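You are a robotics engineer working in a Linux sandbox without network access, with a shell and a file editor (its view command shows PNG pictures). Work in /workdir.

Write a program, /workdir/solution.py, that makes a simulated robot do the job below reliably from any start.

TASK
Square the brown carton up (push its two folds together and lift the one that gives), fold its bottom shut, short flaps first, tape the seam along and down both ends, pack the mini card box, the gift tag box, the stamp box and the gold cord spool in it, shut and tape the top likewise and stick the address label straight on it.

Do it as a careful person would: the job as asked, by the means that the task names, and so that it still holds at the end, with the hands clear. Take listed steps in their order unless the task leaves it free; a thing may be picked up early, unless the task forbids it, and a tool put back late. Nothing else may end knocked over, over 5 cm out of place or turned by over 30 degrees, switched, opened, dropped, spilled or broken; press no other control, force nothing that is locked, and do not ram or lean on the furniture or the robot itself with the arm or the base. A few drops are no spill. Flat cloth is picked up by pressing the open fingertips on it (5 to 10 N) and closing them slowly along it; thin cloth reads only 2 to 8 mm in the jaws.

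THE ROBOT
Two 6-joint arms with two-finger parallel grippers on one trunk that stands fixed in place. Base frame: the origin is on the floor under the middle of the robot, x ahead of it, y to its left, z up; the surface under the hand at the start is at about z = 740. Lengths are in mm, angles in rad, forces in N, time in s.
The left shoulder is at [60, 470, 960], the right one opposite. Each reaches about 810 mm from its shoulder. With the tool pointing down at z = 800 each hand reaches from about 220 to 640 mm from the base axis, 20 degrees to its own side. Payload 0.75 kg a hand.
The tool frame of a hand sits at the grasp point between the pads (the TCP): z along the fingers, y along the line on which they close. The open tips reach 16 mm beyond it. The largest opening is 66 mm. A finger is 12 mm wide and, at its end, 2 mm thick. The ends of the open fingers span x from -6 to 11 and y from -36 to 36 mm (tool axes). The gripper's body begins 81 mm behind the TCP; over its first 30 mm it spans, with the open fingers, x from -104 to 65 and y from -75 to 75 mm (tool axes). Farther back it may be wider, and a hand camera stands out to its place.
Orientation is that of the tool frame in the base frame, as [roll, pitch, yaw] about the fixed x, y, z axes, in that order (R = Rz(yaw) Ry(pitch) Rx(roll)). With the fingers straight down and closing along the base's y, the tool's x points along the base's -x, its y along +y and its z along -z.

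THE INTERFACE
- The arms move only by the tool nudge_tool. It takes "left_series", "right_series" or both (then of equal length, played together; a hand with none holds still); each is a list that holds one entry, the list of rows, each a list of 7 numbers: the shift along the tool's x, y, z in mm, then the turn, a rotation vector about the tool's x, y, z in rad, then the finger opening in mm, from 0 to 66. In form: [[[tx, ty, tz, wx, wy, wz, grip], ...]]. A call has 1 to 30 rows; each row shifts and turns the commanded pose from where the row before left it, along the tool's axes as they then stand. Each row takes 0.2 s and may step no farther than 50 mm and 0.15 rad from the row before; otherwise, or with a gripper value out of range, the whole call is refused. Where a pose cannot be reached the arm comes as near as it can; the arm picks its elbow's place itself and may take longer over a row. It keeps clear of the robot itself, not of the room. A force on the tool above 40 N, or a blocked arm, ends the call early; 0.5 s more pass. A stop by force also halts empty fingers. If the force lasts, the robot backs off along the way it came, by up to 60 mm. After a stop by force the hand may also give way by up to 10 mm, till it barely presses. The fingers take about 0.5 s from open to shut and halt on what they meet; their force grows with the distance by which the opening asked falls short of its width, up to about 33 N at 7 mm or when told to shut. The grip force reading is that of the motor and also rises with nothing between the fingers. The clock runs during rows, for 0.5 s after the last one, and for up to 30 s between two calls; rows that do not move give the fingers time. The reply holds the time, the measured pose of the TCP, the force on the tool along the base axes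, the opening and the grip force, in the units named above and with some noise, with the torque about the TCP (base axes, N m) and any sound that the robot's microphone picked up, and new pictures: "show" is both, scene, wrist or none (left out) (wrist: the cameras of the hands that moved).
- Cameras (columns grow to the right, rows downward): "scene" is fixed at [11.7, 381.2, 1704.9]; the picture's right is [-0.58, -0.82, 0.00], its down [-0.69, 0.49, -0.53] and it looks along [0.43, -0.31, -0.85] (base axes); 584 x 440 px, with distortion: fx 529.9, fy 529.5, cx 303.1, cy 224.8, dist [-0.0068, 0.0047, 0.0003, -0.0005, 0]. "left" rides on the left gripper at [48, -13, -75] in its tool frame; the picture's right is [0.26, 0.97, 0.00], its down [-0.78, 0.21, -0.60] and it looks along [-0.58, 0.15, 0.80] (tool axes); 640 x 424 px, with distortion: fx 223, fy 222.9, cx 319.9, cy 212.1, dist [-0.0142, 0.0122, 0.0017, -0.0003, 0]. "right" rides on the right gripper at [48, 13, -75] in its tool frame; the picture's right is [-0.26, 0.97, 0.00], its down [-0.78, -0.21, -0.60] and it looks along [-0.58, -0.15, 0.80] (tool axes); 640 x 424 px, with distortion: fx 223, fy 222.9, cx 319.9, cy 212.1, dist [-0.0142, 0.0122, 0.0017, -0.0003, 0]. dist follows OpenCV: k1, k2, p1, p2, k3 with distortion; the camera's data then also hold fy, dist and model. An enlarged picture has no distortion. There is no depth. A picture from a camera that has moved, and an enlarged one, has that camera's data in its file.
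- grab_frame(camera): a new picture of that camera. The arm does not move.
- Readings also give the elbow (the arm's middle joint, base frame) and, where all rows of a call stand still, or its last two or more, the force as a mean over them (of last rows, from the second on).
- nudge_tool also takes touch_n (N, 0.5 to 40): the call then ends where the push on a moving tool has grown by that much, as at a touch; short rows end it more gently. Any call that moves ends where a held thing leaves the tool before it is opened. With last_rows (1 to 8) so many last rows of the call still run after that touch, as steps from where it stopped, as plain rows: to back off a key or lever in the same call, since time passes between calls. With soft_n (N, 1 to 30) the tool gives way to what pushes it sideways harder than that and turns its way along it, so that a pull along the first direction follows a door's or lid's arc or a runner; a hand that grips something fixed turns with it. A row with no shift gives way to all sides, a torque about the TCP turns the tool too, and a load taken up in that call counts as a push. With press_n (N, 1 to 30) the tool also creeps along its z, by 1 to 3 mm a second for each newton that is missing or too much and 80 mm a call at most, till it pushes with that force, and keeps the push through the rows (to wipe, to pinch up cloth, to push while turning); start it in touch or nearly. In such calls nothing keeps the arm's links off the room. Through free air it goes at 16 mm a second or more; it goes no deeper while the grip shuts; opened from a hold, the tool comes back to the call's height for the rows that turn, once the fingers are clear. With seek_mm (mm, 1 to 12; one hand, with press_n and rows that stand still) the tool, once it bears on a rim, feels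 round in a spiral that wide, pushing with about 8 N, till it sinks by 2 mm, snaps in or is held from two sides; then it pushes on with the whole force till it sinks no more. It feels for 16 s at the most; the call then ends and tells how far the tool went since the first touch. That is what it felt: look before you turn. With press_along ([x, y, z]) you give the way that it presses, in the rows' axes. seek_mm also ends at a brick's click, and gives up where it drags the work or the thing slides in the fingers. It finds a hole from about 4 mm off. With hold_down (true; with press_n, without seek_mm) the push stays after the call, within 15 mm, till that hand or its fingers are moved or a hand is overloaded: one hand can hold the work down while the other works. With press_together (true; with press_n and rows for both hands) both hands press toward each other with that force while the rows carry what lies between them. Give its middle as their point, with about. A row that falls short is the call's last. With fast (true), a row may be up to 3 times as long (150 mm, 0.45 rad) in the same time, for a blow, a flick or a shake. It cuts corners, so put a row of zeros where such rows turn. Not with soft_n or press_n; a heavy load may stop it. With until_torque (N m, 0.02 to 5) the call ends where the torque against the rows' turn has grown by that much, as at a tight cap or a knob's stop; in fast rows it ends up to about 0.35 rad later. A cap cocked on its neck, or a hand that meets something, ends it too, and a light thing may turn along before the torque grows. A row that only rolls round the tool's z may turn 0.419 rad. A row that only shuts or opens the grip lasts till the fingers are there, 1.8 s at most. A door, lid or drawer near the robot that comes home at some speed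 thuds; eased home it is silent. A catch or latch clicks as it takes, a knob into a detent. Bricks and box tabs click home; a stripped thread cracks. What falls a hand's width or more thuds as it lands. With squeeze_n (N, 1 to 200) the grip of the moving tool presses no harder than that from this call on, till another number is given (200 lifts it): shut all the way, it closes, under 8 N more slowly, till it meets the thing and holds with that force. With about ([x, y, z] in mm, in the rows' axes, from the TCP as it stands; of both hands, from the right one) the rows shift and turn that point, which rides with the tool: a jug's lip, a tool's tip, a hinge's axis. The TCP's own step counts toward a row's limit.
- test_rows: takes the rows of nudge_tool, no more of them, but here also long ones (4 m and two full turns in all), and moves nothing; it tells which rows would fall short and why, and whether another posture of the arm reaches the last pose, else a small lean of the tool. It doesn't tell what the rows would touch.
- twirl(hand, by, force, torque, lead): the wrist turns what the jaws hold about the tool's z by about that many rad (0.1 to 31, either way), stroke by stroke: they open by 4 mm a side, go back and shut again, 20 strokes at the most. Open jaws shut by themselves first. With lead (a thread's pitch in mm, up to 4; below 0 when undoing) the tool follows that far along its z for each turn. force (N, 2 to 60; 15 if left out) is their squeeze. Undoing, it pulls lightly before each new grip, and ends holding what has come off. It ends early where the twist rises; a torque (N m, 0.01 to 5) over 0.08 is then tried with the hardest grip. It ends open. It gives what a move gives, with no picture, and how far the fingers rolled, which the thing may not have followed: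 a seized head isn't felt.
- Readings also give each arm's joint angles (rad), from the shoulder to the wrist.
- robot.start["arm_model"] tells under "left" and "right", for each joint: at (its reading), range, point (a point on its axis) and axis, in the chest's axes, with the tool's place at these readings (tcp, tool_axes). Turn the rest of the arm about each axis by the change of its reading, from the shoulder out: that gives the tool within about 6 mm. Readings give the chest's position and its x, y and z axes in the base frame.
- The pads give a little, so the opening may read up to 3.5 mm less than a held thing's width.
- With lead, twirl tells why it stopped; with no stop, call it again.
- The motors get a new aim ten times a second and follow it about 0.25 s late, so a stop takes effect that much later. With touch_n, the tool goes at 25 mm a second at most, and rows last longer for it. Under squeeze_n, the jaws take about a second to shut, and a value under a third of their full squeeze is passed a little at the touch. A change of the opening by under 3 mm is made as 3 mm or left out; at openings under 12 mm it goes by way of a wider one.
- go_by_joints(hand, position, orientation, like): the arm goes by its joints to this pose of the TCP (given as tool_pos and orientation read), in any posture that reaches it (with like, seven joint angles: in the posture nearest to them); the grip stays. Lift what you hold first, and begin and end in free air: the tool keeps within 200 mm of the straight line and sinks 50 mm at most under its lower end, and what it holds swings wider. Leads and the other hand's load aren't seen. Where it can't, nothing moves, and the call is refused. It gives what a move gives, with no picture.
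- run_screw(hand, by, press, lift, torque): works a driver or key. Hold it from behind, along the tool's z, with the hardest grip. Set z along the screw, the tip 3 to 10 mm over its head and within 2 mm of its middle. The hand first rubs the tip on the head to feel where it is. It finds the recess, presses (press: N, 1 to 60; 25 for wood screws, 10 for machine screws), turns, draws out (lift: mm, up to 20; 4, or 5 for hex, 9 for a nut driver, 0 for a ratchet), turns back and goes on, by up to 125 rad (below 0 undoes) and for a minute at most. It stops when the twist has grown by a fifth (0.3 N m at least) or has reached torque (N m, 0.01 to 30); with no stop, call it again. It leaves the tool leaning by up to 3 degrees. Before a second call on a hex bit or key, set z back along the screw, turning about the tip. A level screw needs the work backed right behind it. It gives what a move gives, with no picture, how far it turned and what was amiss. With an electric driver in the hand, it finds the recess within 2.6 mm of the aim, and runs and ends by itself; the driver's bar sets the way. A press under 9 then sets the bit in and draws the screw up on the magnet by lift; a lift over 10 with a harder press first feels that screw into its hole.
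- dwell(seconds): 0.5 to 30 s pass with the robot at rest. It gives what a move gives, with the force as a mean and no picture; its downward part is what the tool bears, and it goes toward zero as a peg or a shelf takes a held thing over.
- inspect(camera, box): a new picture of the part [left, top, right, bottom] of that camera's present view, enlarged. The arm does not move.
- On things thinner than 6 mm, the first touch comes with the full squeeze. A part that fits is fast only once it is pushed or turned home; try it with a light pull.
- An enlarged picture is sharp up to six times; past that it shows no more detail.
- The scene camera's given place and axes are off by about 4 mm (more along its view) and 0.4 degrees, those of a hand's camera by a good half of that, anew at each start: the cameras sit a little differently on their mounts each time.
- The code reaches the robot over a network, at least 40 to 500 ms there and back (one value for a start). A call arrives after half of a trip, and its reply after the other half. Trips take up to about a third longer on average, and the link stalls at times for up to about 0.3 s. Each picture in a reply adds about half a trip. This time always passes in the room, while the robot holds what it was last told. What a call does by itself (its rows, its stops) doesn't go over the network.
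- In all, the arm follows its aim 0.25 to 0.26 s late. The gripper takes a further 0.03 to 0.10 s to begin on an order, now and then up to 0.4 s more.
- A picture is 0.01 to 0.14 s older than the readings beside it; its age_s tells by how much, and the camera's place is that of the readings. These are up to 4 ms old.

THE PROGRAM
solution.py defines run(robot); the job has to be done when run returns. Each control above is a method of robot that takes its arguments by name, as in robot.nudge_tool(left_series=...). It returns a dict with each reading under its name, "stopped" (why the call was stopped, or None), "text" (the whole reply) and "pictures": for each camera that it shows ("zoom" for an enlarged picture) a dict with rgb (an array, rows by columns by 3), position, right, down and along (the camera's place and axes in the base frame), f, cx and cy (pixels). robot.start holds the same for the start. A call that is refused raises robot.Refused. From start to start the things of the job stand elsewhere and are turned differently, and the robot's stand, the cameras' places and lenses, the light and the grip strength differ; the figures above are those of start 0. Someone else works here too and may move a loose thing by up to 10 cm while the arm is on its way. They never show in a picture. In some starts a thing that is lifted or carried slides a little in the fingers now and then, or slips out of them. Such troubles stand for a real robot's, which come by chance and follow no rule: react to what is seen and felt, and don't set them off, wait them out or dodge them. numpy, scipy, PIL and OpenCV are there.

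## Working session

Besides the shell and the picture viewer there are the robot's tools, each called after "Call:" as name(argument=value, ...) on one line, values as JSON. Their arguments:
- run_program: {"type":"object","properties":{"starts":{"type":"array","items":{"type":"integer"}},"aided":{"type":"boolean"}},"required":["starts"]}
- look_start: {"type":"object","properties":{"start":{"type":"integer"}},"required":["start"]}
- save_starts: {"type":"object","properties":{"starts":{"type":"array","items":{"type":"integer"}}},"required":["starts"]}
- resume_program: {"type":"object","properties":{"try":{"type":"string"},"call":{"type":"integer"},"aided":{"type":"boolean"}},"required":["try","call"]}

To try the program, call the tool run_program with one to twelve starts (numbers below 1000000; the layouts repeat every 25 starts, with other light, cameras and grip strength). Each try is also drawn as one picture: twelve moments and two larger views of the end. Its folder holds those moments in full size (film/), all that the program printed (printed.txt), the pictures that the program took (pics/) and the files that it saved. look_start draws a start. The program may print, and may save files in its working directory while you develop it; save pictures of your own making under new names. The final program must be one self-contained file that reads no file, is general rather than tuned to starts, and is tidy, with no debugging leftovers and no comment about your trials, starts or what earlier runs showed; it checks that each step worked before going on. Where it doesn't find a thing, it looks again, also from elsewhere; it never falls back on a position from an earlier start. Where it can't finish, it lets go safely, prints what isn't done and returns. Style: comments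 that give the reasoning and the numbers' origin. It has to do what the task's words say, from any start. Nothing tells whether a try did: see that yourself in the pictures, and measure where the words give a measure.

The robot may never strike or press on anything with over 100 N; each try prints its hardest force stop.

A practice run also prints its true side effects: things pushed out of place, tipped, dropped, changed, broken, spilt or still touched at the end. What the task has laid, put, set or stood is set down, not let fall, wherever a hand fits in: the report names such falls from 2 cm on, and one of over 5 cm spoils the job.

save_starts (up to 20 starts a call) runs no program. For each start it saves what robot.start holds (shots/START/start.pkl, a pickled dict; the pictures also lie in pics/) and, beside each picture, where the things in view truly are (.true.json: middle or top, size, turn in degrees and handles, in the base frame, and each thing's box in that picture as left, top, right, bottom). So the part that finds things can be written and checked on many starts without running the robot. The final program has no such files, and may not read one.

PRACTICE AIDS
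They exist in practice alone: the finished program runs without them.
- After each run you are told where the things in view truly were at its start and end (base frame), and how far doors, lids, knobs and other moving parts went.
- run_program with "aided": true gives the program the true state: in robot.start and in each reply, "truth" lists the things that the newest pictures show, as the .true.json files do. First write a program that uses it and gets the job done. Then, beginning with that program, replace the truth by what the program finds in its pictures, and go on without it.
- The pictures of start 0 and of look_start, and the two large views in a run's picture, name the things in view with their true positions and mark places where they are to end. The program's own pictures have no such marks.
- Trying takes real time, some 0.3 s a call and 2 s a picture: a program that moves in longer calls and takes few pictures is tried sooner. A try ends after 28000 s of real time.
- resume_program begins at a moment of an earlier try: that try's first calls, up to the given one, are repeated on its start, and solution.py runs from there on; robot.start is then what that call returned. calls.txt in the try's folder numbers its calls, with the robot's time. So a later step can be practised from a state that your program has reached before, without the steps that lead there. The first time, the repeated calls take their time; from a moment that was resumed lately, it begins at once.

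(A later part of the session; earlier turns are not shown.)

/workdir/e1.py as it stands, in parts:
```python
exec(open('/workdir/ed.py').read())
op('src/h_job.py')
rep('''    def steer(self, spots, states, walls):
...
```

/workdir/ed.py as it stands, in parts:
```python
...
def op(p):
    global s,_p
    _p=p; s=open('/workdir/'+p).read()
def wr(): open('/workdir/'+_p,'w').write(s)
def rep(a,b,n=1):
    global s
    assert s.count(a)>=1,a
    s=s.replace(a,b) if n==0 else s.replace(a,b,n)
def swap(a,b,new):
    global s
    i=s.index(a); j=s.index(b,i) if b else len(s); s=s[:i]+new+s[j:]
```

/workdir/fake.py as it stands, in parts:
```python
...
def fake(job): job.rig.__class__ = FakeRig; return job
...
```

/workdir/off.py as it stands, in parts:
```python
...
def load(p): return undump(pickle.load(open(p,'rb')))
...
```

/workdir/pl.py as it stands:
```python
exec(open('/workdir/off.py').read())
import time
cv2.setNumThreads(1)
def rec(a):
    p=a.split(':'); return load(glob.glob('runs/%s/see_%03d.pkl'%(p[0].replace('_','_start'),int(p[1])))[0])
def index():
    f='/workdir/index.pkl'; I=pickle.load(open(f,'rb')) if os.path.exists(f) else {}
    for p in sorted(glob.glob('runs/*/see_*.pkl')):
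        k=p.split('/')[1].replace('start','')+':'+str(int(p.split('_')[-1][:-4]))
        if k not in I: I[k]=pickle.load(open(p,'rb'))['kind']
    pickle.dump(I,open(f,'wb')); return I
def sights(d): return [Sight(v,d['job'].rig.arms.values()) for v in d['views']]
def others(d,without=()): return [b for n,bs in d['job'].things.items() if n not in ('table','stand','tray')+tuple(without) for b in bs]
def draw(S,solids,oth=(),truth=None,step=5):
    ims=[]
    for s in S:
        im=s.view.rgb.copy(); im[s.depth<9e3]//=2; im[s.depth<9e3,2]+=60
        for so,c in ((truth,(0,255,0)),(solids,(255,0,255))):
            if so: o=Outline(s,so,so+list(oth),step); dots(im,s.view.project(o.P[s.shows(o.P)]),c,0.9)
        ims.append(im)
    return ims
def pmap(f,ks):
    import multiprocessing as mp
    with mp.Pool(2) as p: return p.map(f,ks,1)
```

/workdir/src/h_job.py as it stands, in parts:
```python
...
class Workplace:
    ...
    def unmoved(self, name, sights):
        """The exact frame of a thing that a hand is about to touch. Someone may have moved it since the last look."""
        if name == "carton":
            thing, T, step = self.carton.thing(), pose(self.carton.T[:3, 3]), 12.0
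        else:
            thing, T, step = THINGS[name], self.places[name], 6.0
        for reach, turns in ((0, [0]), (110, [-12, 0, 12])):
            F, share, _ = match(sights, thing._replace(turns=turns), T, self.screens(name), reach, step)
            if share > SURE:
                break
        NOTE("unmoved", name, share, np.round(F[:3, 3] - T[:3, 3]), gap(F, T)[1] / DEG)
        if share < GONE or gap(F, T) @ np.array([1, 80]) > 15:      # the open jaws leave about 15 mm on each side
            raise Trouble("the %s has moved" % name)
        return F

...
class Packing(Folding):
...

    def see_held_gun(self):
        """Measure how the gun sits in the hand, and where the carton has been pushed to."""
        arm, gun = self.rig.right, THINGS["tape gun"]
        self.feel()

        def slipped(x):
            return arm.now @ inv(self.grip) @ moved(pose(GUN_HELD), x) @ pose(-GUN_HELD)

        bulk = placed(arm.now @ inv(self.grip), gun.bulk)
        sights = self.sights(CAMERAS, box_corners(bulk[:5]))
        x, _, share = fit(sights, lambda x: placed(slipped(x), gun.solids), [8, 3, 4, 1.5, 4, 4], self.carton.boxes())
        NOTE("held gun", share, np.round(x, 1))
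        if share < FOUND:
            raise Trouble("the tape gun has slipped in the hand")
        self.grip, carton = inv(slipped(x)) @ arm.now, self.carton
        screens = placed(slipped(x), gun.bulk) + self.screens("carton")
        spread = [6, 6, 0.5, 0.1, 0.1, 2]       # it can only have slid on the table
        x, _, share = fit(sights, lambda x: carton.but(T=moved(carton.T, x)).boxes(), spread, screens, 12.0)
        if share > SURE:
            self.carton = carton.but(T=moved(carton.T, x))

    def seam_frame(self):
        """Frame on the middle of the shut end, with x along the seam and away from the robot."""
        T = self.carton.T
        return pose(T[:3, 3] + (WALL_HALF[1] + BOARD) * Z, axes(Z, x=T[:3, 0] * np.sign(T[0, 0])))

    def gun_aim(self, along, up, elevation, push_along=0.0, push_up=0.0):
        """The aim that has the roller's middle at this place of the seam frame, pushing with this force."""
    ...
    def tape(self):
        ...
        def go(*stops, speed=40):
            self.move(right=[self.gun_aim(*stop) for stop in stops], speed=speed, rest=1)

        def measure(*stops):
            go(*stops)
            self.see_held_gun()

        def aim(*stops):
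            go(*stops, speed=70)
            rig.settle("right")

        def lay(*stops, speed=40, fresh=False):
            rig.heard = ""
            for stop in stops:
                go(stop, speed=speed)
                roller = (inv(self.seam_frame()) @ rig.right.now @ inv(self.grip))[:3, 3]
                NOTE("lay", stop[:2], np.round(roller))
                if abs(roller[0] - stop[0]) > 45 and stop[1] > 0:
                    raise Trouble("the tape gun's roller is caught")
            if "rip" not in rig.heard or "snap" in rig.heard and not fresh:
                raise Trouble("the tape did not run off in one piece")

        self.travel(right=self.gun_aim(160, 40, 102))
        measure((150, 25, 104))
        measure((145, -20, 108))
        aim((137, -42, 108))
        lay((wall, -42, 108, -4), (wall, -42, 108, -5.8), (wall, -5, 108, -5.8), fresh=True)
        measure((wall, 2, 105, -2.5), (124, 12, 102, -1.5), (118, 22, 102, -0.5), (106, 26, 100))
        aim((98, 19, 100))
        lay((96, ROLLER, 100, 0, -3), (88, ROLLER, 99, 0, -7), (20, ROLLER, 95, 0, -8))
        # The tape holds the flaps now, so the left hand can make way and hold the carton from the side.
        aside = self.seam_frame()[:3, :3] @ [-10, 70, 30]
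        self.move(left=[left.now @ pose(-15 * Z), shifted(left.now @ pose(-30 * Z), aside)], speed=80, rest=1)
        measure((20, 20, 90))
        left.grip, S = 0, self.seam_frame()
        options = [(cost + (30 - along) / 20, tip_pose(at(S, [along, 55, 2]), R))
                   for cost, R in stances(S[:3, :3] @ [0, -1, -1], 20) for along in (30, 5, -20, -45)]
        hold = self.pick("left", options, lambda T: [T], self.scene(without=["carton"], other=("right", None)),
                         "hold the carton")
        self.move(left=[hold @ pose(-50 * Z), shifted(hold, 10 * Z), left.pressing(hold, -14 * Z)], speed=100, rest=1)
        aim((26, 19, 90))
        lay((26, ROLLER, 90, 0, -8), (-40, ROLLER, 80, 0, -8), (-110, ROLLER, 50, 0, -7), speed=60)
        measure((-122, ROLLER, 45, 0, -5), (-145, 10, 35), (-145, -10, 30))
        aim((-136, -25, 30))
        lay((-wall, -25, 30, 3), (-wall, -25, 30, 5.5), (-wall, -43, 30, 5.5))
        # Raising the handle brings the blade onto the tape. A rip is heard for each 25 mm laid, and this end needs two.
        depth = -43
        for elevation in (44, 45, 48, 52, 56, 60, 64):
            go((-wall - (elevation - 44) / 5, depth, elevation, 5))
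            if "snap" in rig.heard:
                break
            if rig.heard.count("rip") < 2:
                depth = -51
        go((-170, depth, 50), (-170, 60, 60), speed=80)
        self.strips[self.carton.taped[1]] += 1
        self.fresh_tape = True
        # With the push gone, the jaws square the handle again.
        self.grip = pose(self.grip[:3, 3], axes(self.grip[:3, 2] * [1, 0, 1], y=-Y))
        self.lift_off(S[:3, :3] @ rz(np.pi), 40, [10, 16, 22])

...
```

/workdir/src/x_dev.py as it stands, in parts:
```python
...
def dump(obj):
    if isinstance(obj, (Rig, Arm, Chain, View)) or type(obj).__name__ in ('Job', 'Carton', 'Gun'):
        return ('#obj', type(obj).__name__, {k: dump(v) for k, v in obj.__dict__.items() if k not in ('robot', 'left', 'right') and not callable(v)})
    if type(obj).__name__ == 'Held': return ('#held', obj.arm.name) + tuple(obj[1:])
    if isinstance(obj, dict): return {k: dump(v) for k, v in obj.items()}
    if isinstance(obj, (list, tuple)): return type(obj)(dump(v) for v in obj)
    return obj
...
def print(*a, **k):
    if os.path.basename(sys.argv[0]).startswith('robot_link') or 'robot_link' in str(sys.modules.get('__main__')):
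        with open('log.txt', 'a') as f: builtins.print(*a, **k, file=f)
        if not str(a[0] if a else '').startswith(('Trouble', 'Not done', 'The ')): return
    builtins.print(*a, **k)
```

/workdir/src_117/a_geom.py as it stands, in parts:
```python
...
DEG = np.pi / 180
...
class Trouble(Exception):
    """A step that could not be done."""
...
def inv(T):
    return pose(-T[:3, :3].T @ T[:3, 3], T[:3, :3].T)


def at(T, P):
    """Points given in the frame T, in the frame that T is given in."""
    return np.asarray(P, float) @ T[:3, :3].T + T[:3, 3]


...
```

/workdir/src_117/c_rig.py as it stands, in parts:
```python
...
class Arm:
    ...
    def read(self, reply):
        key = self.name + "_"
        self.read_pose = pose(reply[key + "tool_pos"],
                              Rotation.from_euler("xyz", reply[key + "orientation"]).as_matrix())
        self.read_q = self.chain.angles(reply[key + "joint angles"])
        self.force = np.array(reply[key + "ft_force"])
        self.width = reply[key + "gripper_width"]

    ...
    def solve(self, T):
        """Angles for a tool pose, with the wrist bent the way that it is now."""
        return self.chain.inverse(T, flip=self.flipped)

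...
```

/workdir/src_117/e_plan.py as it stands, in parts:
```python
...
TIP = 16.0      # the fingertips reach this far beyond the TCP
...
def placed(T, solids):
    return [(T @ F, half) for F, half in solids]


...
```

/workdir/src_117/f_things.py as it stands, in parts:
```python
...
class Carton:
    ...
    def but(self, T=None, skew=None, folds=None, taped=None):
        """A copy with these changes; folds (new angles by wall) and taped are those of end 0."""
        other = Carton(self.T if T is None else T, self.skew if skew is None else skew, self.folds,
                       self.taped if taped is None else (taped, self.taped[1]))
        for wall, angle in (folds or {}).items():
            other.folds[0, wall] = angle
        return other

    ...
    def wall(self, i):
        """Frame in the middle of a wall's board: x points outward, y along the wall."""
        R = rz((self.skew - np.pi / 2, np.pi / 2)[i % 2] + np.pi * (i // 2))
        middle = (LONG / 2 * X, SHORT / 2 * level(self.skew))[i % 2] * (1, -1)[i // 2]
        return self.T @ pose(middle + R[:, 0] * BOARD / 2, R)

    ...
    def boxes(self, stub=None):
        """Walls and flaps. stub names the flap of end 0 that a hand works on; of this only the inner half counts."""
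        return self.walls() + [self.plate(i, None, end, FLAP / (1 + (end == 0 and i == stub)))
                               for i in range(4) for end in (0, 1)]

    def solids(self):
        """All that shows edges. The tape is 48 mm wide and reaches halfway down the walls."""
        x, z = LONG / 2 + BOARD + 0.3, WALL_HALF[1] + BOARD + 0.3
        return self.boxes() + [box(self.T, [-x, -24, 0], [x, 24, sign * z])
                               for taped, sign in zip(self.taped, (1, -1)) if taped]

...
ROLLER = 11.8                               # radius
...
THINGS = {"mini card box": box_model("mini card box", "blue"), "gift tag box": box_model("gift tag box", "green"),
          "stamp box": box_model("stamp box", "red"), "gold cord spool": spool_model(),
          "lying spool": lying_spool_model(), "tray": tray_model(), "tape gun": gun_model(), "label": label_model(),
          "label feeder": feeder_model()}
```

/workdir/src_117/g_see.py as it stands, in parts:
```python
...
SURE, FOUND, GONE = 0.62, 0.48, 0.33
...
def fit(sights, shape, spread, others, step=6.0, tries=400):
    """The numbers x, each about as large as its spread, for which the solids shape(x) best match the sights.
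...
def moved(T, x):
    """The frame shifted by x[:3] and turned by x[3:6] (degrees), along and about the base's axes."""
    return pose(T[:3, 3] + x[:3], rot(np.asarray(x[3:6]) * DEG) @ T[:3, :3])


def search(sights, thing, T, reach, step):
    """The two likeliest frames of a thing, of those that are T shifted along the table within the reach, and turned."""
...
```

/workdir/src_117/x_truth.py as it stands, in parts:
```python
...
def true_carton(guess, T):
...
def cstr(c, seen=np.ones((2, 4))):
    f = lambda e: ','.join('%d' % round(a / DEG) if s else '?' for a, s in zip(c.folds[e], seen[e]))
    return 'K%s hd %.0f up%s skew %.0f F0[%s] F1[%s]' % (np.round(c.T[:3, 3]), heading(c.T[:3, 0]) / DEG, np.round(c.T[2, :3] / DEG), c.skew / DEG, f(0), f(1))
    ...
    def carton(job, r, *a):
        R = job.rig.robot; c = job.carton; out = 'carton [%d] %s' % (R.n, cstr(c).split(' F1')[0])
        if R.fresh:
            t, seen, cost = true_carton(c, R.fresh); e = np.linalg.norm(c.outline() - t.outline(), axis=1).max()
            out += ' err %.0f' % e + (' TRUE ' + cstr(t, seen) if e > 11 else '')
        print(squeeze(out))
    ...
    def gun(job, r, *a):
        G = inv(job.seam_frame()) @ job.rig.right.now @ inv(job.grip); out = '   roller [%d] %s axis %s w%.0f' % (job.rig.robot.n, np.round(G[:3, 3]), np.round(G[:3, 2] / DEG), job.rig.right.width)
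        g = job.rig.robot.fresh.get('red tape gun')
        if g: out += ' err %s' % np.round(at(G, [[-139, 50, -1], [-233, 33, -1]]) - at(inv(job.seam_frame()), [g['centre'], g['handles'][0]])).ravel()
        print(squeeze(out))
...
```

```bash
cd /workdir; cat > /tmp/q.py <<'EOF'
exec(open('/workdir/fake.py').read())
for n in (303, 663, 674, 772, 868, 952, 964):
    job = load('runs/119_start313/see_%03d.pkl' % n)['job']; a = job.rig.right
    S = job.seam_frame()
    print(n, 'aim', np.round(a.aim_q / DEG), 'q', np.round(a.q / DEG), 'F', np.round(a.force), 'roller aim', np.round((inv(S) @ a.aim @ inv(job.grip))[:3, 3]), 'now', np.round((inv(S) @ a.now @ inv(job.grip))[:3, 3]), cstr(job.carton)[:30], 'L', np.round(at(inv(S), at(job.rig.left.now, TIP * Z))), np.round(job.rig.left.force))
    if n in (674,):
        for stop in [(26, ROLLER, 90, 0, -8), (-40, ROLLER, 80, 0, -8), (-110, ROLLER, 50, 0, -7), (-122, ROLLER, 45, 0, -5), (-145, 10, 35), (-145, -10, 30), (-136, -25, 30), (-125, -43, 30, 5.5), (-125, -43, 50, 5)]:
            print('    ', stop, np.round(a.solve(job.gun_aim(*stop)) / DEG))
EOF
python3 /tmp/q.py; ls runs/119_start313/pics | sort -V | sed -n '1,3p'; grep -n "def rec\|def sights\|def pmap" -A7 pl.py | head -40
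```

```text
303 aim [  89.   40.   73.   57.  -40. -111.] q [  89.   39.   73.   57.  -40. -111.] F [-0. -8. -2.] roller aim [-145.    0.  -10.] now [-144.   -1.   -2.] K[415.  43. 873.] hd -35 up[ 0 L [28. 53. -0.] [ 5. -1. 19.]
663 aim [ 47.  23.  98. -12. -31.  11.] q [ 47.  23.  98. -12. -31.  11.] F [  2.  -0. -12.] roller aim [20. -0. 20.] now [22.  1. 22.] K[428.  37. 794.] hd -36 up[ 0 L [-70.  69.  59.] [ 5. -6. -4.]
674 aim [  89.   49.   72.   53.  -46. -104.] q [  88.   48.   72.   53.  -46. -104.] F [  1. -14.   0.] roller aim [-145.   -0.  -10.] now [-145.    1.   -2.] K[427.  38. 794.] hd -37 up[ 0 L [27. 54. -0.] [ 3.  1. 17.]
     (26, 11.8, 90, 0, -8) [ 47.  25. 100. -12. -33.   9.]
     (-40, 11.8, 80, 0, -8) [ 60.  25.  99.  12. -32. -21.]
     (-110, 11.8, 50, 0, -7) [ 80.  35.  87.  45. -39. -76.]
     (-122, 11.8, 45, 0, -5) [ 83.  38.  83.  49. -40. -84.]
     (-145, 10, 35) [  88.   44.   74.   54.  -43. -101.]
     (-145, -10, 30) [  89.   49.   72.   53.  -46. -104.]
     (-136, -25, 30) [  88.   49.   74.   50.  -47. -100.]
     (-125, -43, 30, 5.5) [  84.   51.   76.   47.  -48. -111.]
     (-125, -43, 50, 5) [ 79.  42.  85.  42. -45. -91.]
772 aim [ 86.  48.  77.  40. -46. -92.] q [ 86.  47.  77.  40. -46. -93.] F [ -1. -13.   0.] roller aim [-145.    0.  -10.] now [-145.    1.   -2.] K[431.  34. 792.] hd -37 up[ 0 L [27. 54.  2.] [ 3.  1. 18.]
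868 aim [ 86.  47.  78.  40. -45. -93.] q [ 86.  46.  78.  40. -46. -93.] F [  0. -14.  -0.] roller aim [-145.   -0.  -10.] now [-144.    1.   -1.] K[434.  31. 793.] hd -37 up[ 0 L [27. 54.  1.] [-6.  5. 19.]
952 aim [ 45.  25.  99. -12. -40.  11.] q [ 45.  25.  99. -13. -40.  11.] F [ -0.  -2. -11.] roller aim [20. -0. 20.] now [21. -0. 20.] K[438.  26. 793.] hd -37 up[ 0 L [-76.  72.  58.] [ 4. -7. -3.]
964 aim [ 86.  46.  78.  40. -45. -92.] q [ 86.  46.  78.  40. -46. -93.] F [  0. -14.   0.] roller aim [-145.   -0.  -10.] now [-146.    1.   -0.] K[438.  26. 793.] hd -37 up[ 0 L [28. 54.  2.] [ 5. -1. 17.]
000_left.json
000_left.png
000_right.json
4:def rec(a):
5-    p=a.split(':'); return load(glob.glob('runs/%s/see_%03d.pkl'%(p[0].replace('_','_start'),int(p[1])))[0])
6-def index():
7-    f='/workdir/index.pkl'; I=pickle.load(open(f,'rb')) if os.path.exists(f) else {}
8-    for p in sorted(glob.glob('runs/*/see_*.pkl')):
9-        k=p.split('/')[1].replace('start','')+':'+str(int(p.split('_')[-1][:-4]))
10-        if k not in I: I[k]=pickle.load(open(p,'rb'))['kind']
11-    pickle.dump(I,open(f,'wb')); return I
12:def sights(d): return [Sight(v,d['job'].rig.arms.values()) for v in d['views']]
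13-def others(d,without=()): return [b for n,bs in d['job'].things.items() if n not in ('table','stand','tray')+tuple(without) for b in bs]
14-def draw(S,solids,oth=(),truth=None,step=5):
15-    ims=[]
16-    for s in S:
17-        im=s.view.rgb.copy(); im[s.depth<9e3]//=2; im[s.depth<9e3,2]+=60
18-        for so,c in ((truth,(0,255,0)),(solids,(255,0,255))):
19-            if so: o=Outline(s,so,so+list(oth),step); dots(im,s.view.project(o.P[s.shows(o.P)]),c,0.9)
--
22:def pmap(f,ks):
23-    import multiprocessing as mp
24-    with mp.Pool(2) as p: return p.map(f,ks,1)
```

```bash
cd /workdir; sed -n 55,106p src/x_truth.py | cut -c1-260; sed -n 1,98p src/f_things.py | grep -n "def solids" -A16; sed -n 1,98p src/f_things.py | grep -n "def boxes" -A8;  sed -n 160,207p src/g_see.py
```

```text
    for o in out[:4]: print('      ', re.sub(' +', ' ', o))
def squeeze(s): return re.sub(r'\.(?=[ \]])', '', re.sub(' +', ' ', s)).replace('[ ', '[').replace('-0 ', '0 ').replace('-0]', '0]')
TRUE = {'tape gun': 'red tape gun', 'label feeder': 'address label', 'label': 'address label', 'tray': 'goods tray'}
def true_frame(n, T):
    t = T.get(TRUE.get(n, n))
    if t: return pose([*t['centre'][:2], TABLE + THINGS[n].height], rz(t['yaw'] * DEG)) @ (pose([139, -50, 0]) if 'gun' in n else pose(R=rz(np.pi / 2)) @ pose(-57 * X) if 'label' in n else HERE)
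def instrument():
    def wrap_(name, after=None, before=None):
        f = getattr(Job, name)
        def g(job, *a, **k):
            if before: before(job, *a)
            r = f(job, *a, **k)
            if after: after(job, r, *a)
            return r
        g.__name__ = name; setattr(Job, name, g)
    def record(job, S, *a):
        R = job.rig.robot; R.fresh = dict(R.since); fr = sys._getframe(2); kind = fr.f_code.co_name
        keep('see_%03d' % R.n, dict(kind=kind, views=[x.view for x in S], truth=R.fresh, job=job))
    def carton(job, r, *a):
        R = job.rig.robot; c = job.carton; out = 'carton [%d] %s' % (R.n, cstr(c).split(' F1')[0])
        if R.fresh:
            t, seen, cost = true_carton(c, R.fresh); e = np.linalg.norm(c.outline() - t.outline(), axis=1).max()
            out += ' err %.0f' % e + (' TRUE ' + cstr(t, seen) if e > 11 else '')
        print(squeeze(out))
    def located(job, r, hand, names, *a):
        out = 'located [%d]' % job.rig.robot.n
        for n in names:
            F, G = job.places[n], true_frame(n, job.rig.robot.fresh); out += ' %s %s %.0f' % (n[:5], np.round(F[:2, 3]), heading(F[:3, 0]) / DEG)
            if G is not None: out += ' e%s' % np.round(F[:3, 3] - G[:3, 3])
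        print(squeeze(out))
    def gun(job, r, *a):
        G = inv(job.seam_frame()) @ job.rig.right.now @ inv(job.grip); out = '   roller [%d] %s axis %s w%.0f' % (job.rig.robot.n, np.round(G[:3, 3]), np.round(G[:3, 2] / DEG), job.rig.right.width)
        g = job.rig.robot.fresh.get('red tape gun')
        if g: out += ' err %s' % np.round(at(G, [[-139, 50, -1], [-233, 33, -1]]) - at(inv(job.seam_frame()), [g['centre'], g['handles'][0]])).ravel()
        print(squeeze(out))
    def step(job, r, *a):
        R = job.rig.robot; keep('ck_%03d' % R.n, dict(job=job, n=R.n, truth=R.truth)); print('== %d %s %s' % (R.n, r[0].__name__, ' '.join(map(str, r[1:]))))
        if STOP and (r[0].__name__, job.carton and job.carton.taped[1]) == STOP: raise Stop
    wrap_('sights', record); wrap_('see_carton', carton); wrap_('seek_carton', carton); wrap_('hold_shut', carton); wrap_('locate', located); wrap_('see_held_gun', gun); wrap_('next_step', step)
class Stop(Exception): pass

def tail_lengths(S, c):
    top, end, D, out = WALL_HALF[1] + BOARD + 1, LONG / 2 + BOARD + 1, np.arange(6,92,4), ''
    for sg in (1,-1):
      places=np.array([(sg*end,0,top-down) for down in D]); across=np.array([[-4,4,-42,42]]*len(places))
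      P=at(c.T,(places[:,None]+across[...,None]*Y).reshape(-1,3))
      for s in S:
        toward = at(inv(c.T), s.view.eye) - places
        if (sg*toward[:,0]>0.25*np.linalg.norm(toward,axis=1))[0] and s.shows(P)[:12].all():
            t=s.tones(P); y=(t@[1,0,-1]).reshape(-1,4); q=y[:,:2].min(1)-y[:,2:].mean(1)
            out+=' %s %.2f %d'%('far' if sg>0 else 'near',q[2:6].min(),D[q>0.5*q[2:8].max()].max() if q[2:8].max()>.1 else 0); break
    return out
62:    def solids(self):
63-        """All that shows edges. The tape is 48 mm wide and reaches halfway down the walls."""
64-        x, z = LONG / 2 + BOARD + 0.3, WALL_HALF[1] + BOARD + 0.3
65-        return self.boxes() + [box(self.T, [-x, -24, 0], [x, 24, sign * z])
66-                               for taped, sign in zip(self.taped, (1, -1)) if taped]
67-
68-    def thing(self):
69-        """The carton as a rigid Thing, in a level frame at its middle."""
70-        solids = placed(pose(-self.T[:3, 3]), self.solids())
71-        walls = np.array([T[:3, 3] for T, _ in solids[:4]])
72-        return Thing(solids, {"brown": walls}, solids, self.T[2, 3] - TABLE, ASKEW)
73-
74-    def carried(self, F):
75-        """The carton when that level frame has gone to F."""
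76-        return self.but(T=F @ pose(R=self.T[:3, :3]))
77-
78-    def outline(self):
57:    def boxes(self, stub=None):
58-        """Walls and flaps. stub names the flap of end 0 that a hand works on; of this only the inner half counts."""
59-        return self.walls() + [self.plate(i, None, end, FLAP / (1 + (end == 0 and i == stub)))
60-                               for i in range(4) for end in (0, 1)]
61-
62-    def solids(self):
63-        """All that shows edges. The tape is 48 mm wide and reaches halfway down the walls."""
64-        x, z = LONG / 2 + BOARD + 0.3, WALL_HALF[1] + BOARD + 0.3
65-        return self.boxes() + [box(self.T, [-x, -24, 0], [x, 24, sign * z])
    def score(self, P=None, within=1.5):
        """Points on edges, less what chance would give."""
        shown, hit = self.hits(P, within)
        return (hit - (0.17 + 0.04 * within) * shown).sum(-1)


def fit(sights, shape, spread, others, step=6.0, tries=400):
    """The numbers x, each about as large as its spread, for which the solids shape(x) best match the sights.

    Random tries are scored, and the best of them are drawn onto the nearest edges with ever less tolerance. With
    several sights, each may also be shifted by some 2 mm, which is what the calibration leaves. Returns x, the score,
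    and the share of the visible edges that were found, which tends to 0.4 where few are in view.
    """
    count, dice = len(spread), np.random.default_rng(0)
    spread = np.r_[spread, np.full(3 * len(sights), 2.0 if len(sights) > 1 else 0.01)]
    x = np.zeros(len(spread))       # in units of the spread
    for tolerances in ((10, 7, 5, 3.5, 2.5, 2), (4, 2.5, 1.8, 1.5, 1.5)):
        solids = shape((x * spread)[:count])
        nudged = [shape((x * spread)[:count] + 0.01 * change) for change in np.diag(spread[:count])]
        outlines, slopes = [Outline(sight, solids, solids + others, step) for sight in sights], []
        for k, outline in enumerate(outlines):
            slope = np.zeros((len(x),) + outline.P.shape)
            slope[:count] = [(outline.points(some) - outline.P) / 0.01 for some in nudged]
            slope[count + 3 * k:count + 3 * k + 3] = spread[-1] * np.eye(3)[:, None]
            slopes.append(slope)
        base = np.r_[x[:count], 0 * x[count:]]

        def varied(xs):
            return [(o, o.P + np.tensordot(xs - base, slope, 1)) for o, slope in zip(outlines, slopes)]

        def best(xs, number, within):
            return xs[np.argsort(0.5 * (xs ** 2).sum(1) - sum(o.score(P, within) for o, P in varied(xs)))[:number]]

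        xs = x[None]
        if tries:
            tried = np.pad(dice.normal(size=(tries, count)), ((0, 0), (0, len(x) - count)))
            xs = np.vstack([x, best(tried, 15, 5.0)])
        J = np.vstack([np.einsum("kni,ni->nk", slope, outline.across()) for outline, slope in zip(outlines, slopes)])
        for tolerance in tolerances:
            misses = [(*o.sight.misses(P, o.normal, o.turn), o.sight.shows(P)) for o, P in varied(xs)]
            across, apart, shown = np.concatenate(misses, -1)
            weighted = J.T * (shown / (1 + (apart / tolerance) ** 2) ** 2 / tolerance ** 2)[:, None]
            xs = xs + np.linalg.solve(weighted @ J + np.eye(len(x)),
                                      weighted @ across[..., None] - xs[..., None])[..., 0]
        x, tries = best(xs, 1, 1.5)[0], 0
    shown, hit = np.concatenate([o.hits(P) for o, P in varied(x)], 1)
    return (x * spread)[:count], sum(o.score(P) for o, P in varied(x)), (hit.sum() + 4) / (shown.sum() + 10)
```

```bash
cd /workdir; cat > g1.py <<'EOF'
exec(open('/workdir/pl.py').read())
I = index(); ks = [k for k, v in I.items() if v == 'see_held_gun' and int(k[:3]) in (117, 119)]
def one(k):
    d = rec(k); job = d['job']; S = sights(d); c = job.carton; arm = job.rig.right; gun = THINGS['tape gun']
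    G = arm.now @ inv(job.grip); S0 = job.seam_frame(); r = (inv(S0) @ G)[:3, 3]
    stage = 0 if r[0] > 130 and r[2] > 10 else 1 if r[0] > 130 else 2 if r[0] > 70 else 3 if r[0] > -50 else 4
    screens = placed(G, gun.bulk) + job.screens('carton')
    try: t = true_carton(c, d['truth'])[0]
    except Exception: return None
    p = at(inv(c.T), G[:3, 3]); p[1] = 0
    def err(cc): return (S0[:3, :3].T @ (at(cc.T, p) - at(t.T, p)))[:2]
    out = [k, stage, err(c)]
    for shape in (lambda cc: cc.boxes(), lambda cc: cc.but(taped=True).solids()):
      for tries in (400, 0):
        x, score, share = fit(S, lambda x: shape(c.but(T=moved(c.T, x))), [6, 6, .5, .1, .1, 2], screens, 12.0, tries)
        out.append(np.r_[err(c.but(T=moved(c.T, x))), score, share])
    return out
R = [r for r in pmap(one, ks) if r]
pickle.dump(R, open('g1.pkl', 'wb'))
for st in range(5):
    rs = [r for r in R if r[1] == st]
    print('stage', st, len(rs))
    for j, n in enumerate(['prior', 'bare400', 'bare0', 'tape400', 'tape0']):
        E = np.array([r[2 + j] for r in rs]); print('   %-8s mean %s sd %s max|y| %.0f n>7 %d' % (n, np.round(E.mean(0), 2), np.round(E.std(0)[:2], 1), np.abs(E[:, 1]).max(), (np.abs(E[:, 1]) > 7).sum()))
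EOF
timeout 570 python3 g1.py; grep -n "^SURE\|FOUND.*=" src/*.py | head -3
```

```text
stage 0 53
   prior    mean [-0.54  0.86] sd [3.3 3.5] max|y| 8 n>7 2
   bare400  mean [-0.68  0.82 10.9   0.68] sd [3.5 3.5] max|y| 8 n>7 3
   bare0    mean [-0.69  0.84 10.9   0.68] sd [3.5 3.5] max|y| 8 n>7 3
   tape400  mean [-0.81  1.01  8.72  0.59] sd [3.5 3.6] max|y| 8 n>7 3
   tape0    mean [-0.83  0.88  8.65  0.59] sd [3.5 3.5] max|y| 8 n>7 2
stage 1 53
   prior    mean [-0.54  0.89] sd [3.3 3.5] max|y| 8 n>7 2
   bare400  mean [-0.2  -0.13 38.07  0.76] sd [3.4 3.5] max|y| 9 n>7 2
   bare0    mean [-0.19 -0.13 38.06  0.76] sd [3.4 3.5] max|y| 9 n>7 2
   tape400  mean [-0.4   0.89 20.85  0.55] sd [3.4 4.7] max|y| 20 n>7 5
   tape0    mean [-0.4   1.24 20.69  0.55] sd [3.4 3.7] max|y| 11 n>7 4
stage 2 53
   prior    mean [-0.39 -0.02] sd [3.4 3.4] max|y| 7 n>7 1
   bare400  mean [-0.51 -0.08 22.81  0.75] sd [3.5 3.2] max|y| 7 n>7 0
   bare0    mean [-0.53 -0.08 22.77  0.75] sd [3.5 3.2] max|y| 7 n>7 0
   tape400  mean [-0.48  0.26 13.27  0.53] sd [3.6 3.6] max|y| 8 n>7 2
   tape0    mean [-0.49  0.25 13.26  0.53] sd [3.6 3.6] max|y| 8 n>7 2
stage 3 53
   prior    mean [ 0.33 -0.98] sd [3.4 3.6] max|y| 9 n>7 2
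   bare400  mean [-0.26  0.13 53.63  0.76] sd [3.2 3.1] max|y| 6 n>7 0
   bare0    mean [-0.25  0.12 53.61  0.76] sd [3.2 3.1] max|y| 6 n>7 0
   tape400  mean [-0.37  0.11 51.35  0.77] sd [3.3 3.1] max|y| 6 n>7 0
   tape0    mean [-0.37  0.11 51.35  0.77] sd [3.3 3.1] max|y| 6 n>7 0
stage 4 53
   prior    mean [-0.29  0.54] sd [3.3 2.9] max|y| 6 n>7 0
   bare400  mean [-0.46  1.99 18.31  0.58] sd [3.5 6.5] max|y| 25 n>7 6
   bare0    mean [-0.55  0.51 17.44  0.56] sd [3.4 3.4] max|y| 10 n>7 2
   tape400  mean [-0.56  0.41 25.89  0.73] sd [3.5 3.1] max|y| 7 n>7 0
   tape0    mean [-0.56  0.4  25.84  0.73] sd [3.5 3. ] max|y| 7 n>7 0
src/g_see.py:7:SURE, FOUND, GONE = 0.62, 0.48, 0.33
```

```bash
cd /workdir; cat > /tmp/q.py <<'EOF'
import pickle, numpy as np
R = pickle.load(open('g1.pkl', 'rb'))
for st in range(5):
    rs = [r for r in R if r[1] == st]
    B = [max((r[3], r[5]), key=lambda e: e[2]) for r in rs]
    E = np.array([b[:2] if b[3] > 0.62 else r[2] for b, r in zip(B, rs)]); P = np.array([r[2] for r in rs])
    print(st, np.round(E.std(0), 1), np.round(np.abs(E).max(0)), 'change', np.round(np.abs(E - P).max(0)), 'used', sum(b[3] > .62 for b in B), 'taped', sum(r[5][2] > r[3][2] for r in rs))
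print([(r[0], np.round(r[3], 1)) for r in R if r[1] == 4 and abs(r[3][1]) > 7])
EOF
python3 /tmp/q.py; cat > /tmp/e.py <<'EOF'
exec(open('/workdir/ed.py').read())
op('src/h_job.py')
rep('''        x, _, share = fit(sights, lambda x: carton.but(T=moved(carton.T, x)).boxes(), spread, screens, 12.0)
''','''        # Where tape lies on it already, an edge of that must not pass for the seam.
        fits = [fit(sights, lambda x: carton.but(T=moved(carton.T, x), taped=taped).solids(), spread, screens, 12.0)
                for taped in (False, True)]
        x, _, share = max(fits, key=lambda found: found[1])
''')
wr()
EOF
python3 /tmp/e.py; for r in 117_start274 117_start304 114_start274; do echo $r; grep -B7 "did not run off" runs/$r/log.txt | cut -c1-120; done
```

```text
0 [3.3 3.5] [8. 8.] change [2. 3.] used 31 taped 8
1 [3.5 3.4] [9. 8.] change [3. 3.] used 53 taped 5
2 [3.6 3.3] [8. 7.] change [3. 2.] used 52 taped 4
3 [3.2 3.1] [8. 6.] change [4. 4.] used 53 taped 21
4 [3.5 6.2] [ 8. 25.] change [ 5. 21.] used 48 taped 46
[('119_312:655', array([ 5.5,  8.4, 12.2,  0.7])), ('119_313:674', array([-0.5, 23.5, 15.7,  0.7])), ('119_313:772', array([ 2. , 24. , 19.2,  0.7])), ('119_313:868', array([ 0.7, 24.9, 18.3,  0.7])), ('119_313:964', array([-0.4,  7.3,  6.5,  0.5])), ('119_314:302', array([ 1. ,  8.4, 18.1,  0.5]))]
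117_start274
   lay (-110,11.80) [-111.   -3.    8.]
   held gun 0.83 [ 0.6  0.3  0.6  0.2 -1.4  1.3]
 roller [706] [-143 -4 1] axis [-2 -57 -1] w22 err [6 1 -2 6 3 -2]
   lay (-125.30,-25) [-110.   -1.  -16.]
   lay (-125.30,-25) [-95.  -1.   5.]
   [call 712] heard: rip, snap, rip
   lay (-125.30,-43) [-94.   0.  -3.]
Trouble: the tape did not run off in one piece.
117_start304
   [call 306] heard: rip, rip
   lay (-110,11.80) [-111.   -1.   10.]
   held gun 0.70 [-1.5 -1.  -0.4 -2.6 -4.   0.6]
 roller [310] [-141 -17 0] axis [-2 -57 4] w22 err [2 1 2 3 6 4]
   lay (-125.30,-25) [-116.    0.  -17.]
   lay (-125.30,-25) [-103.   -1.    3.]
   lay (-125.30,-43) [-103.    0.   -2.]
Trouble: the tape did not run off in one piece.
114_start274
   lay (-110,11.80) [-109.   -1.    7.]
   held gun 0.83 [-0.6  0.9  0.9  0.1 -0.8  1.2]
 roller [340] [-141 -3 0] axis [-1 -57 -1] w22 err [8 2 -1 8 4 -1]
   lay (-125.30,-25) [-110.    0.  -14.]
   [call 345] heard: snap, rip
   lay (-125.30,-25) [-94.   1.   7.]
   lay (-125.30,-43) [-94.   1.  -1.]
Trouble: the tape did not run off in one piece.
```

```bash
cd /workdir; cat > /tmp/e.py <<'EOF'
exec(open('/workdir/ed.py').read())
op('src/h_job.py')
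swap('''        # Where tape lies on it already''', '''        if share > SURE:
            self.carton = carton.but(T=moved(carton.T, x))

    def seam_frame''', '''        x, _, share = fit(sights, lambda x: carton.but(T=moved(carton.T, x), taped=taped).solids(), spread, screens, 12)
''')
rep('''    def see_held_gun(self):
        """Measure how the gun sits in the hand, and where the carton has been pushed to."""''', '''    def see_held_gun(self, taped):
        """Measure how the gun sits in the hand, and where the carton has been pushed to. taped tells whether the seam
        is covered by now, so that an edge of the tape does not pass for it."""''')
rep('''        def measure(*stops):
            go(*stops)
            self.see_held_gun()''', '''        def measure(*stops, taped=False):
            go(*stops)
            self.see_held_gun(taped)''')
rep("(-145, 10, 35), (-145, -10, 30))", "(-145, 10, 35), (-145, -10, 30), taped=True)")
wr()
EOF
python3 /tmp/e.py; cat > /tmp/q.py <<'EOF'
import pickle, numpy as np, re
R = pickle.load(open('g1.pkl', 'rb')); rows = []
for r in R:
    if r[1] != 4: continue
    run, n = r[0].split(':'); L = open('runs/%s/log.txt' % run.replace('_', '_start')).read()
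    i = L.index('roller [%s]' % n); seg = L[i:i + 700]
    m = re.search(r'err \[(.*?)\]', seg.split('\n')[0])
    if not m: continue
    e = np.array(m.group(1).split(), float); lays = re.findall(r'lay \(-125.30,-\d+\) \[(.*?)\]', seg)
    if len(lays) < 3: continue
    seg = re.split('strip|Trouble', seg)[0]
    used = r[3] if r[3][3] > .62 else r[2]
    ev = ''.join('|' if 'lay' in l else ''.join(w[0] for w in re.findall('rip|snap', l)) for l in seg.split('\n'))
    rows.append((float(lays[1].split()[0]), '%s relx %+.0f ez %+.0f %s' % (r[0], e[0] - used[0], e[2], ev)))
rows.sort()
for k in range(0, len(rows), 2): print('   '.join('%.0f %-44s' % x for x in rows[k:k + 2]))
EOF
python3 /tmp/q.py
```

```text
-110 119_313:772 relx +0 ez +0 |||                  -110 119_313:964 relx +2 ez +1 r|||rrrs          
-109 119_313:674 relx +3 ez +0 |||                  -109 119_313:868 relx +3 ez -1 |||               
-108 119_317:686 relx +2 ez -2 r|||rs               -108 119_320:638 relx +1 ez -2 r|||rrs           
-107 117_289:653 relx +2 ez +3 r|||rs               -107 117_300:644 relx +3 ez -2 r|||rrs           
-107 119_314:696 relx +5 ez +3 r|||rrs              -107 119_317:306 relx +2 ez -2 r|||rs            
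-106 117_302:655 relx +1 ez -2 r|||rs               -106 117_303:667 relx +1 ez -3 r||r|s            
-106 117_305:653 relx +3 ez -1 r|||rs               -106 119_312:655 relx +1 ez -3 r||r|s            
-106 119_313:303 relx +3 ez +1 r|r|r|s              -106 119_315:644 relx +2 ez -1 r|||rs            
-106 119_316:672 relx +2 ez -1 r|||rs               -106 119_319:304 relx +3 ez +0 r|r|r|s           
-105 117_300:298 relx +5 ez -1 r||r|s               -105 117_301:296 relx +2 ez -2 r|||rrs           
-105 117_301:641 relx +2 ez -2 r|||rs               -105 117_303:296 relx +2 ez -2 r|r|r|s           
-105 117_304:758 relx +5 ez +3 r|||rs               -105 117_305:300 relx +3 ez -1 r||r|s            
-105 119_310:302 relx +5 ez +2 r|||rrs              -105 119_310:658 relx +2 ez +3 r|||rs            
-105 119_314:302 relx +4 ez +4 r|||rs               -105 119_315:305 relx +2 ez +0 r|||rs            
-105 119_316:300 relx +4 ez +0 r|||rs               -105 119_319:652 relx +3 ez +0 r|||rrs           
-105 119_320:296 relx +3 ez -1 r||r|s               -104 117_289:303 relx +3 ez +2 r|||rs            
-104 117_307:642 relx +4 ez +0 r|||rs               -104 119_311:645 relx +3 ez -1 r|||rs            
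-104 119_318:302 relx +2 ez -2 r|||rs               -104 119_318:646 relx +3 ez -3 r|||rs            
-103 117_304:310 relx +7 ez +2 |||                  -103 117_304:409 relx +8 ez +1 r|||rs            
-103 119_311:300 relx +3 ez -2 r||r|s               -103 119_312:301 relx +3 ez -1 r|||rs            
-102 117_306:653 relx +2 ez -1 r||r|srs             -102 117_307:290 relx +4 ez +0 r|||rs            
-101 117_306:303 relx +2 ez -1 |r|r|s               -101 117_308:643 relx +2 ez -1 |r|r|srs          
-101 119_321:641 relx +4 ez +0 |r|r|s               -100 117_302:300 relx +3 ez -1 |r||rs            
-100 117_309:652 relx +3 ez -2 r||r|s               -99 117_309:302 relx +3 ez -3 |r|r|s            
-98 117_308:299 relx +1 ez -2 |r|r|s               -98 119_321:298 relx +3 ez +1 |r|r|s            
-96 117_274:802 relx +3 ez -2 r|r||s               -95 117_274:706 relx +3 ez -2 ||rsr|            
-93 117_274:360 relx +4 ez -2 |r||s             
```

```bash
cd /workdir; cat > /tmp/q.py <<'EOF'
import glob, numpy as np, re
rows = []
for f in sorted(glob.glob('runs/1[01]*/log.txt')):
    if int(f[5:8]) < 103: continue
    for seg in open(f).read().split('seal')[1:]:
        A = re.findall(r'lay \((.*?)\) \[(.*?)\]', seg)
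        if len(A) < 12: continue
        v = np.array([a[1].split() for a in A], float)
        far = seg[:seg.index('lay (96')]
        ev = ''.join('|' if 'lay' in l else ''.join(w[0] for w in re.findall('rip|snap', l.replace('strip', ''))) for l in far.split('\n'))
        rows.append((f[5:8] + '_' + f[14:17], v[0, 0], v[1, 0], v[2, 0], v[9, 0], v[10, 0], ev))
M = np.array([r[1:6] for r in rows]); print(len(M), M.mean(0).round(1), M.std(0).round(1)); print(np.corrcoef(M.T).round(2))
print(np.polyfit(M[:, 1], M[:, 4], 1), np.polyfit(M[:, 2], M[:, 4], 1))
rows.sort(key=lambda r: r[5])
for r in rows[:6] + rows[-16:]: print(*r)
from collections import Counter; print(Counter(r[6] for r in rows))
EOF
python3 /tmp/q.py; grep -h "tails" runs/11[79]*/log.txt | awk '{print $4, $7}' | sort | uniq -c | sort -rn | head -20 | tr '\n' ';'
```

```text
123 [ 111.    89.    86.  -117.6 -103.1] [3.7 3.9 3.9 2.8 3.5]
[[ 1.    0.95  0.94 -0.75 -0.81]
 [ 0.95  1.    0.95 -0.69 -0.77]
 [ 0.94  0.95  1.   -0.69 -0.77]
 [-0.75 -0.69 -0.69  1.    0.91]
 [-0.81 -0.77 -0.77  0.91  1.  ]]
[ -0.6940494  -41.33098756] [ -0.68513465 -44.12373947]
119_313 117.0 95.0 91.0 -123.0 -110.0 r||r|
119_313 115.0 95.0 90.0 -122.0 -110.0 r||r|
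119_313 115.0 95.0 90.0 -123.0 -109.0 r||r|
119_313 116.0 96.0 90.0 -121.0 -109.0 r||r|r
103_217 112.0 89.0 86.0 -121.0 -108.0 r||r|r
114_277 114.0 91.0 89.0 -121.0 -108.0 r||r|
103_225 109.0 87.0 84.0 -115.0 -98.0 r||r|
104_238 107.0 85.0 80.0 -114.0 -98.0 |r|r|
104_238 105.0 82.0 80.0 -117.0 -98.0 |r|r|r
117_308 109.0 87.0 84.0 -116.0 -98.0 r||r|
119_321 108.0 85.0 84.0 -115.0 -98.0 r||r|r
104_234 103.0 81.0 78.0 -113.0 -97.0 |r|r|
114_279 103.0 81.0 78.0 -114.0 -97.0 |r|r|
104_234 105.0 83.0 80.0 -112.0 -96.0 r||r|
104_234 104.0 82.0 78.0 -111.0 -96.0 |rsr|sr|
114_274 104.0 83.0 81.0 -111.0 -96.0 |r|r|
114_279 104.0 82.0 80.0 -113.0 -96.0 |r|r|
117_274 103.0 81.0 78.0 -112.0 -96.0 r|sr|sr|
103_215 106.0 82.0 81.0 -112.0 -95.0 |r|r|
117_274 104.0 82.0 78.0 -110.0 -95.0 |r|r|
114_274 105.0 84.0 80.0 -110.0 -94.0 |r|r|
117_274 104.0 83.0 79.0 -109.0 -93.0 ||r|
Counter({'r||r|': 76, 'r||r|r': 19, '|r|r|': 10, 'r|r|r|': 7, 'r|r|r|r': 3, 'r|sr|sr|': 3, '|rsr|sr|': 2, '|r|r|r': 2, '||r|': 1})
     20 90 90;      8 58 58;      5 62 58;      4 58 34;      2 90 78;      2 90 38;      2 58 38;      1 62 62;      1 62 54;      1 58 54;      1 54 54;
```

```bash
cd /workdir; cat > /tmp/e.py <<'EOF'
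exec(open('/workdir/ed.py').read())
op('src/h_job.py')
rep('''                raise Trouble("the tape did not run off in one piece")

''', '''                raise Trouble("the tape did not run off in one piece")
            return roller

''')
rep('''        lay((wall, -42, 108, -4), (wall, -42, 108, -5.8), (wall, -5, 108, -5.8), fresh=True)
''', '''        roller = lay((wall, -42, 108, -4), (wall, -42, 108, -5.8), (wall, -5, 108, -5.8), fresh=True)
        # Under this push the gun gives by 39 mm in jaws of middling strength. By as much as it gives beyond that, its
        # roller will sink on the near wall.
        high, low = np.array([-25, -43]) + np.clip(wall - 39 - roller[0], 0, 8)
''')
rep('''        aim((-136, -25, 30))
        lay((-wall, -25, 30, 3), (-wall, -25, 30, 5.5), (-wall, -43, 30, 5.5))''', '''        aim((-136, high, 30))
        lay((-wall, high, 30, 3), (-wall, high, 30, 5.5), (-wall, low, 30, 5.5))''')
rep("        depth = -43\n", "        depth = low\n")
rep("                depth = -51\n", "                depth = low - 8\n")
wr()
EOF
python3 /tmp/e.py; sh b.sh; timeout 300 python3 dall.py 1 3 13 2>&1 | tail -3
```

```text
13: square_up(16s) ok 23 steps 5105 rows
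```

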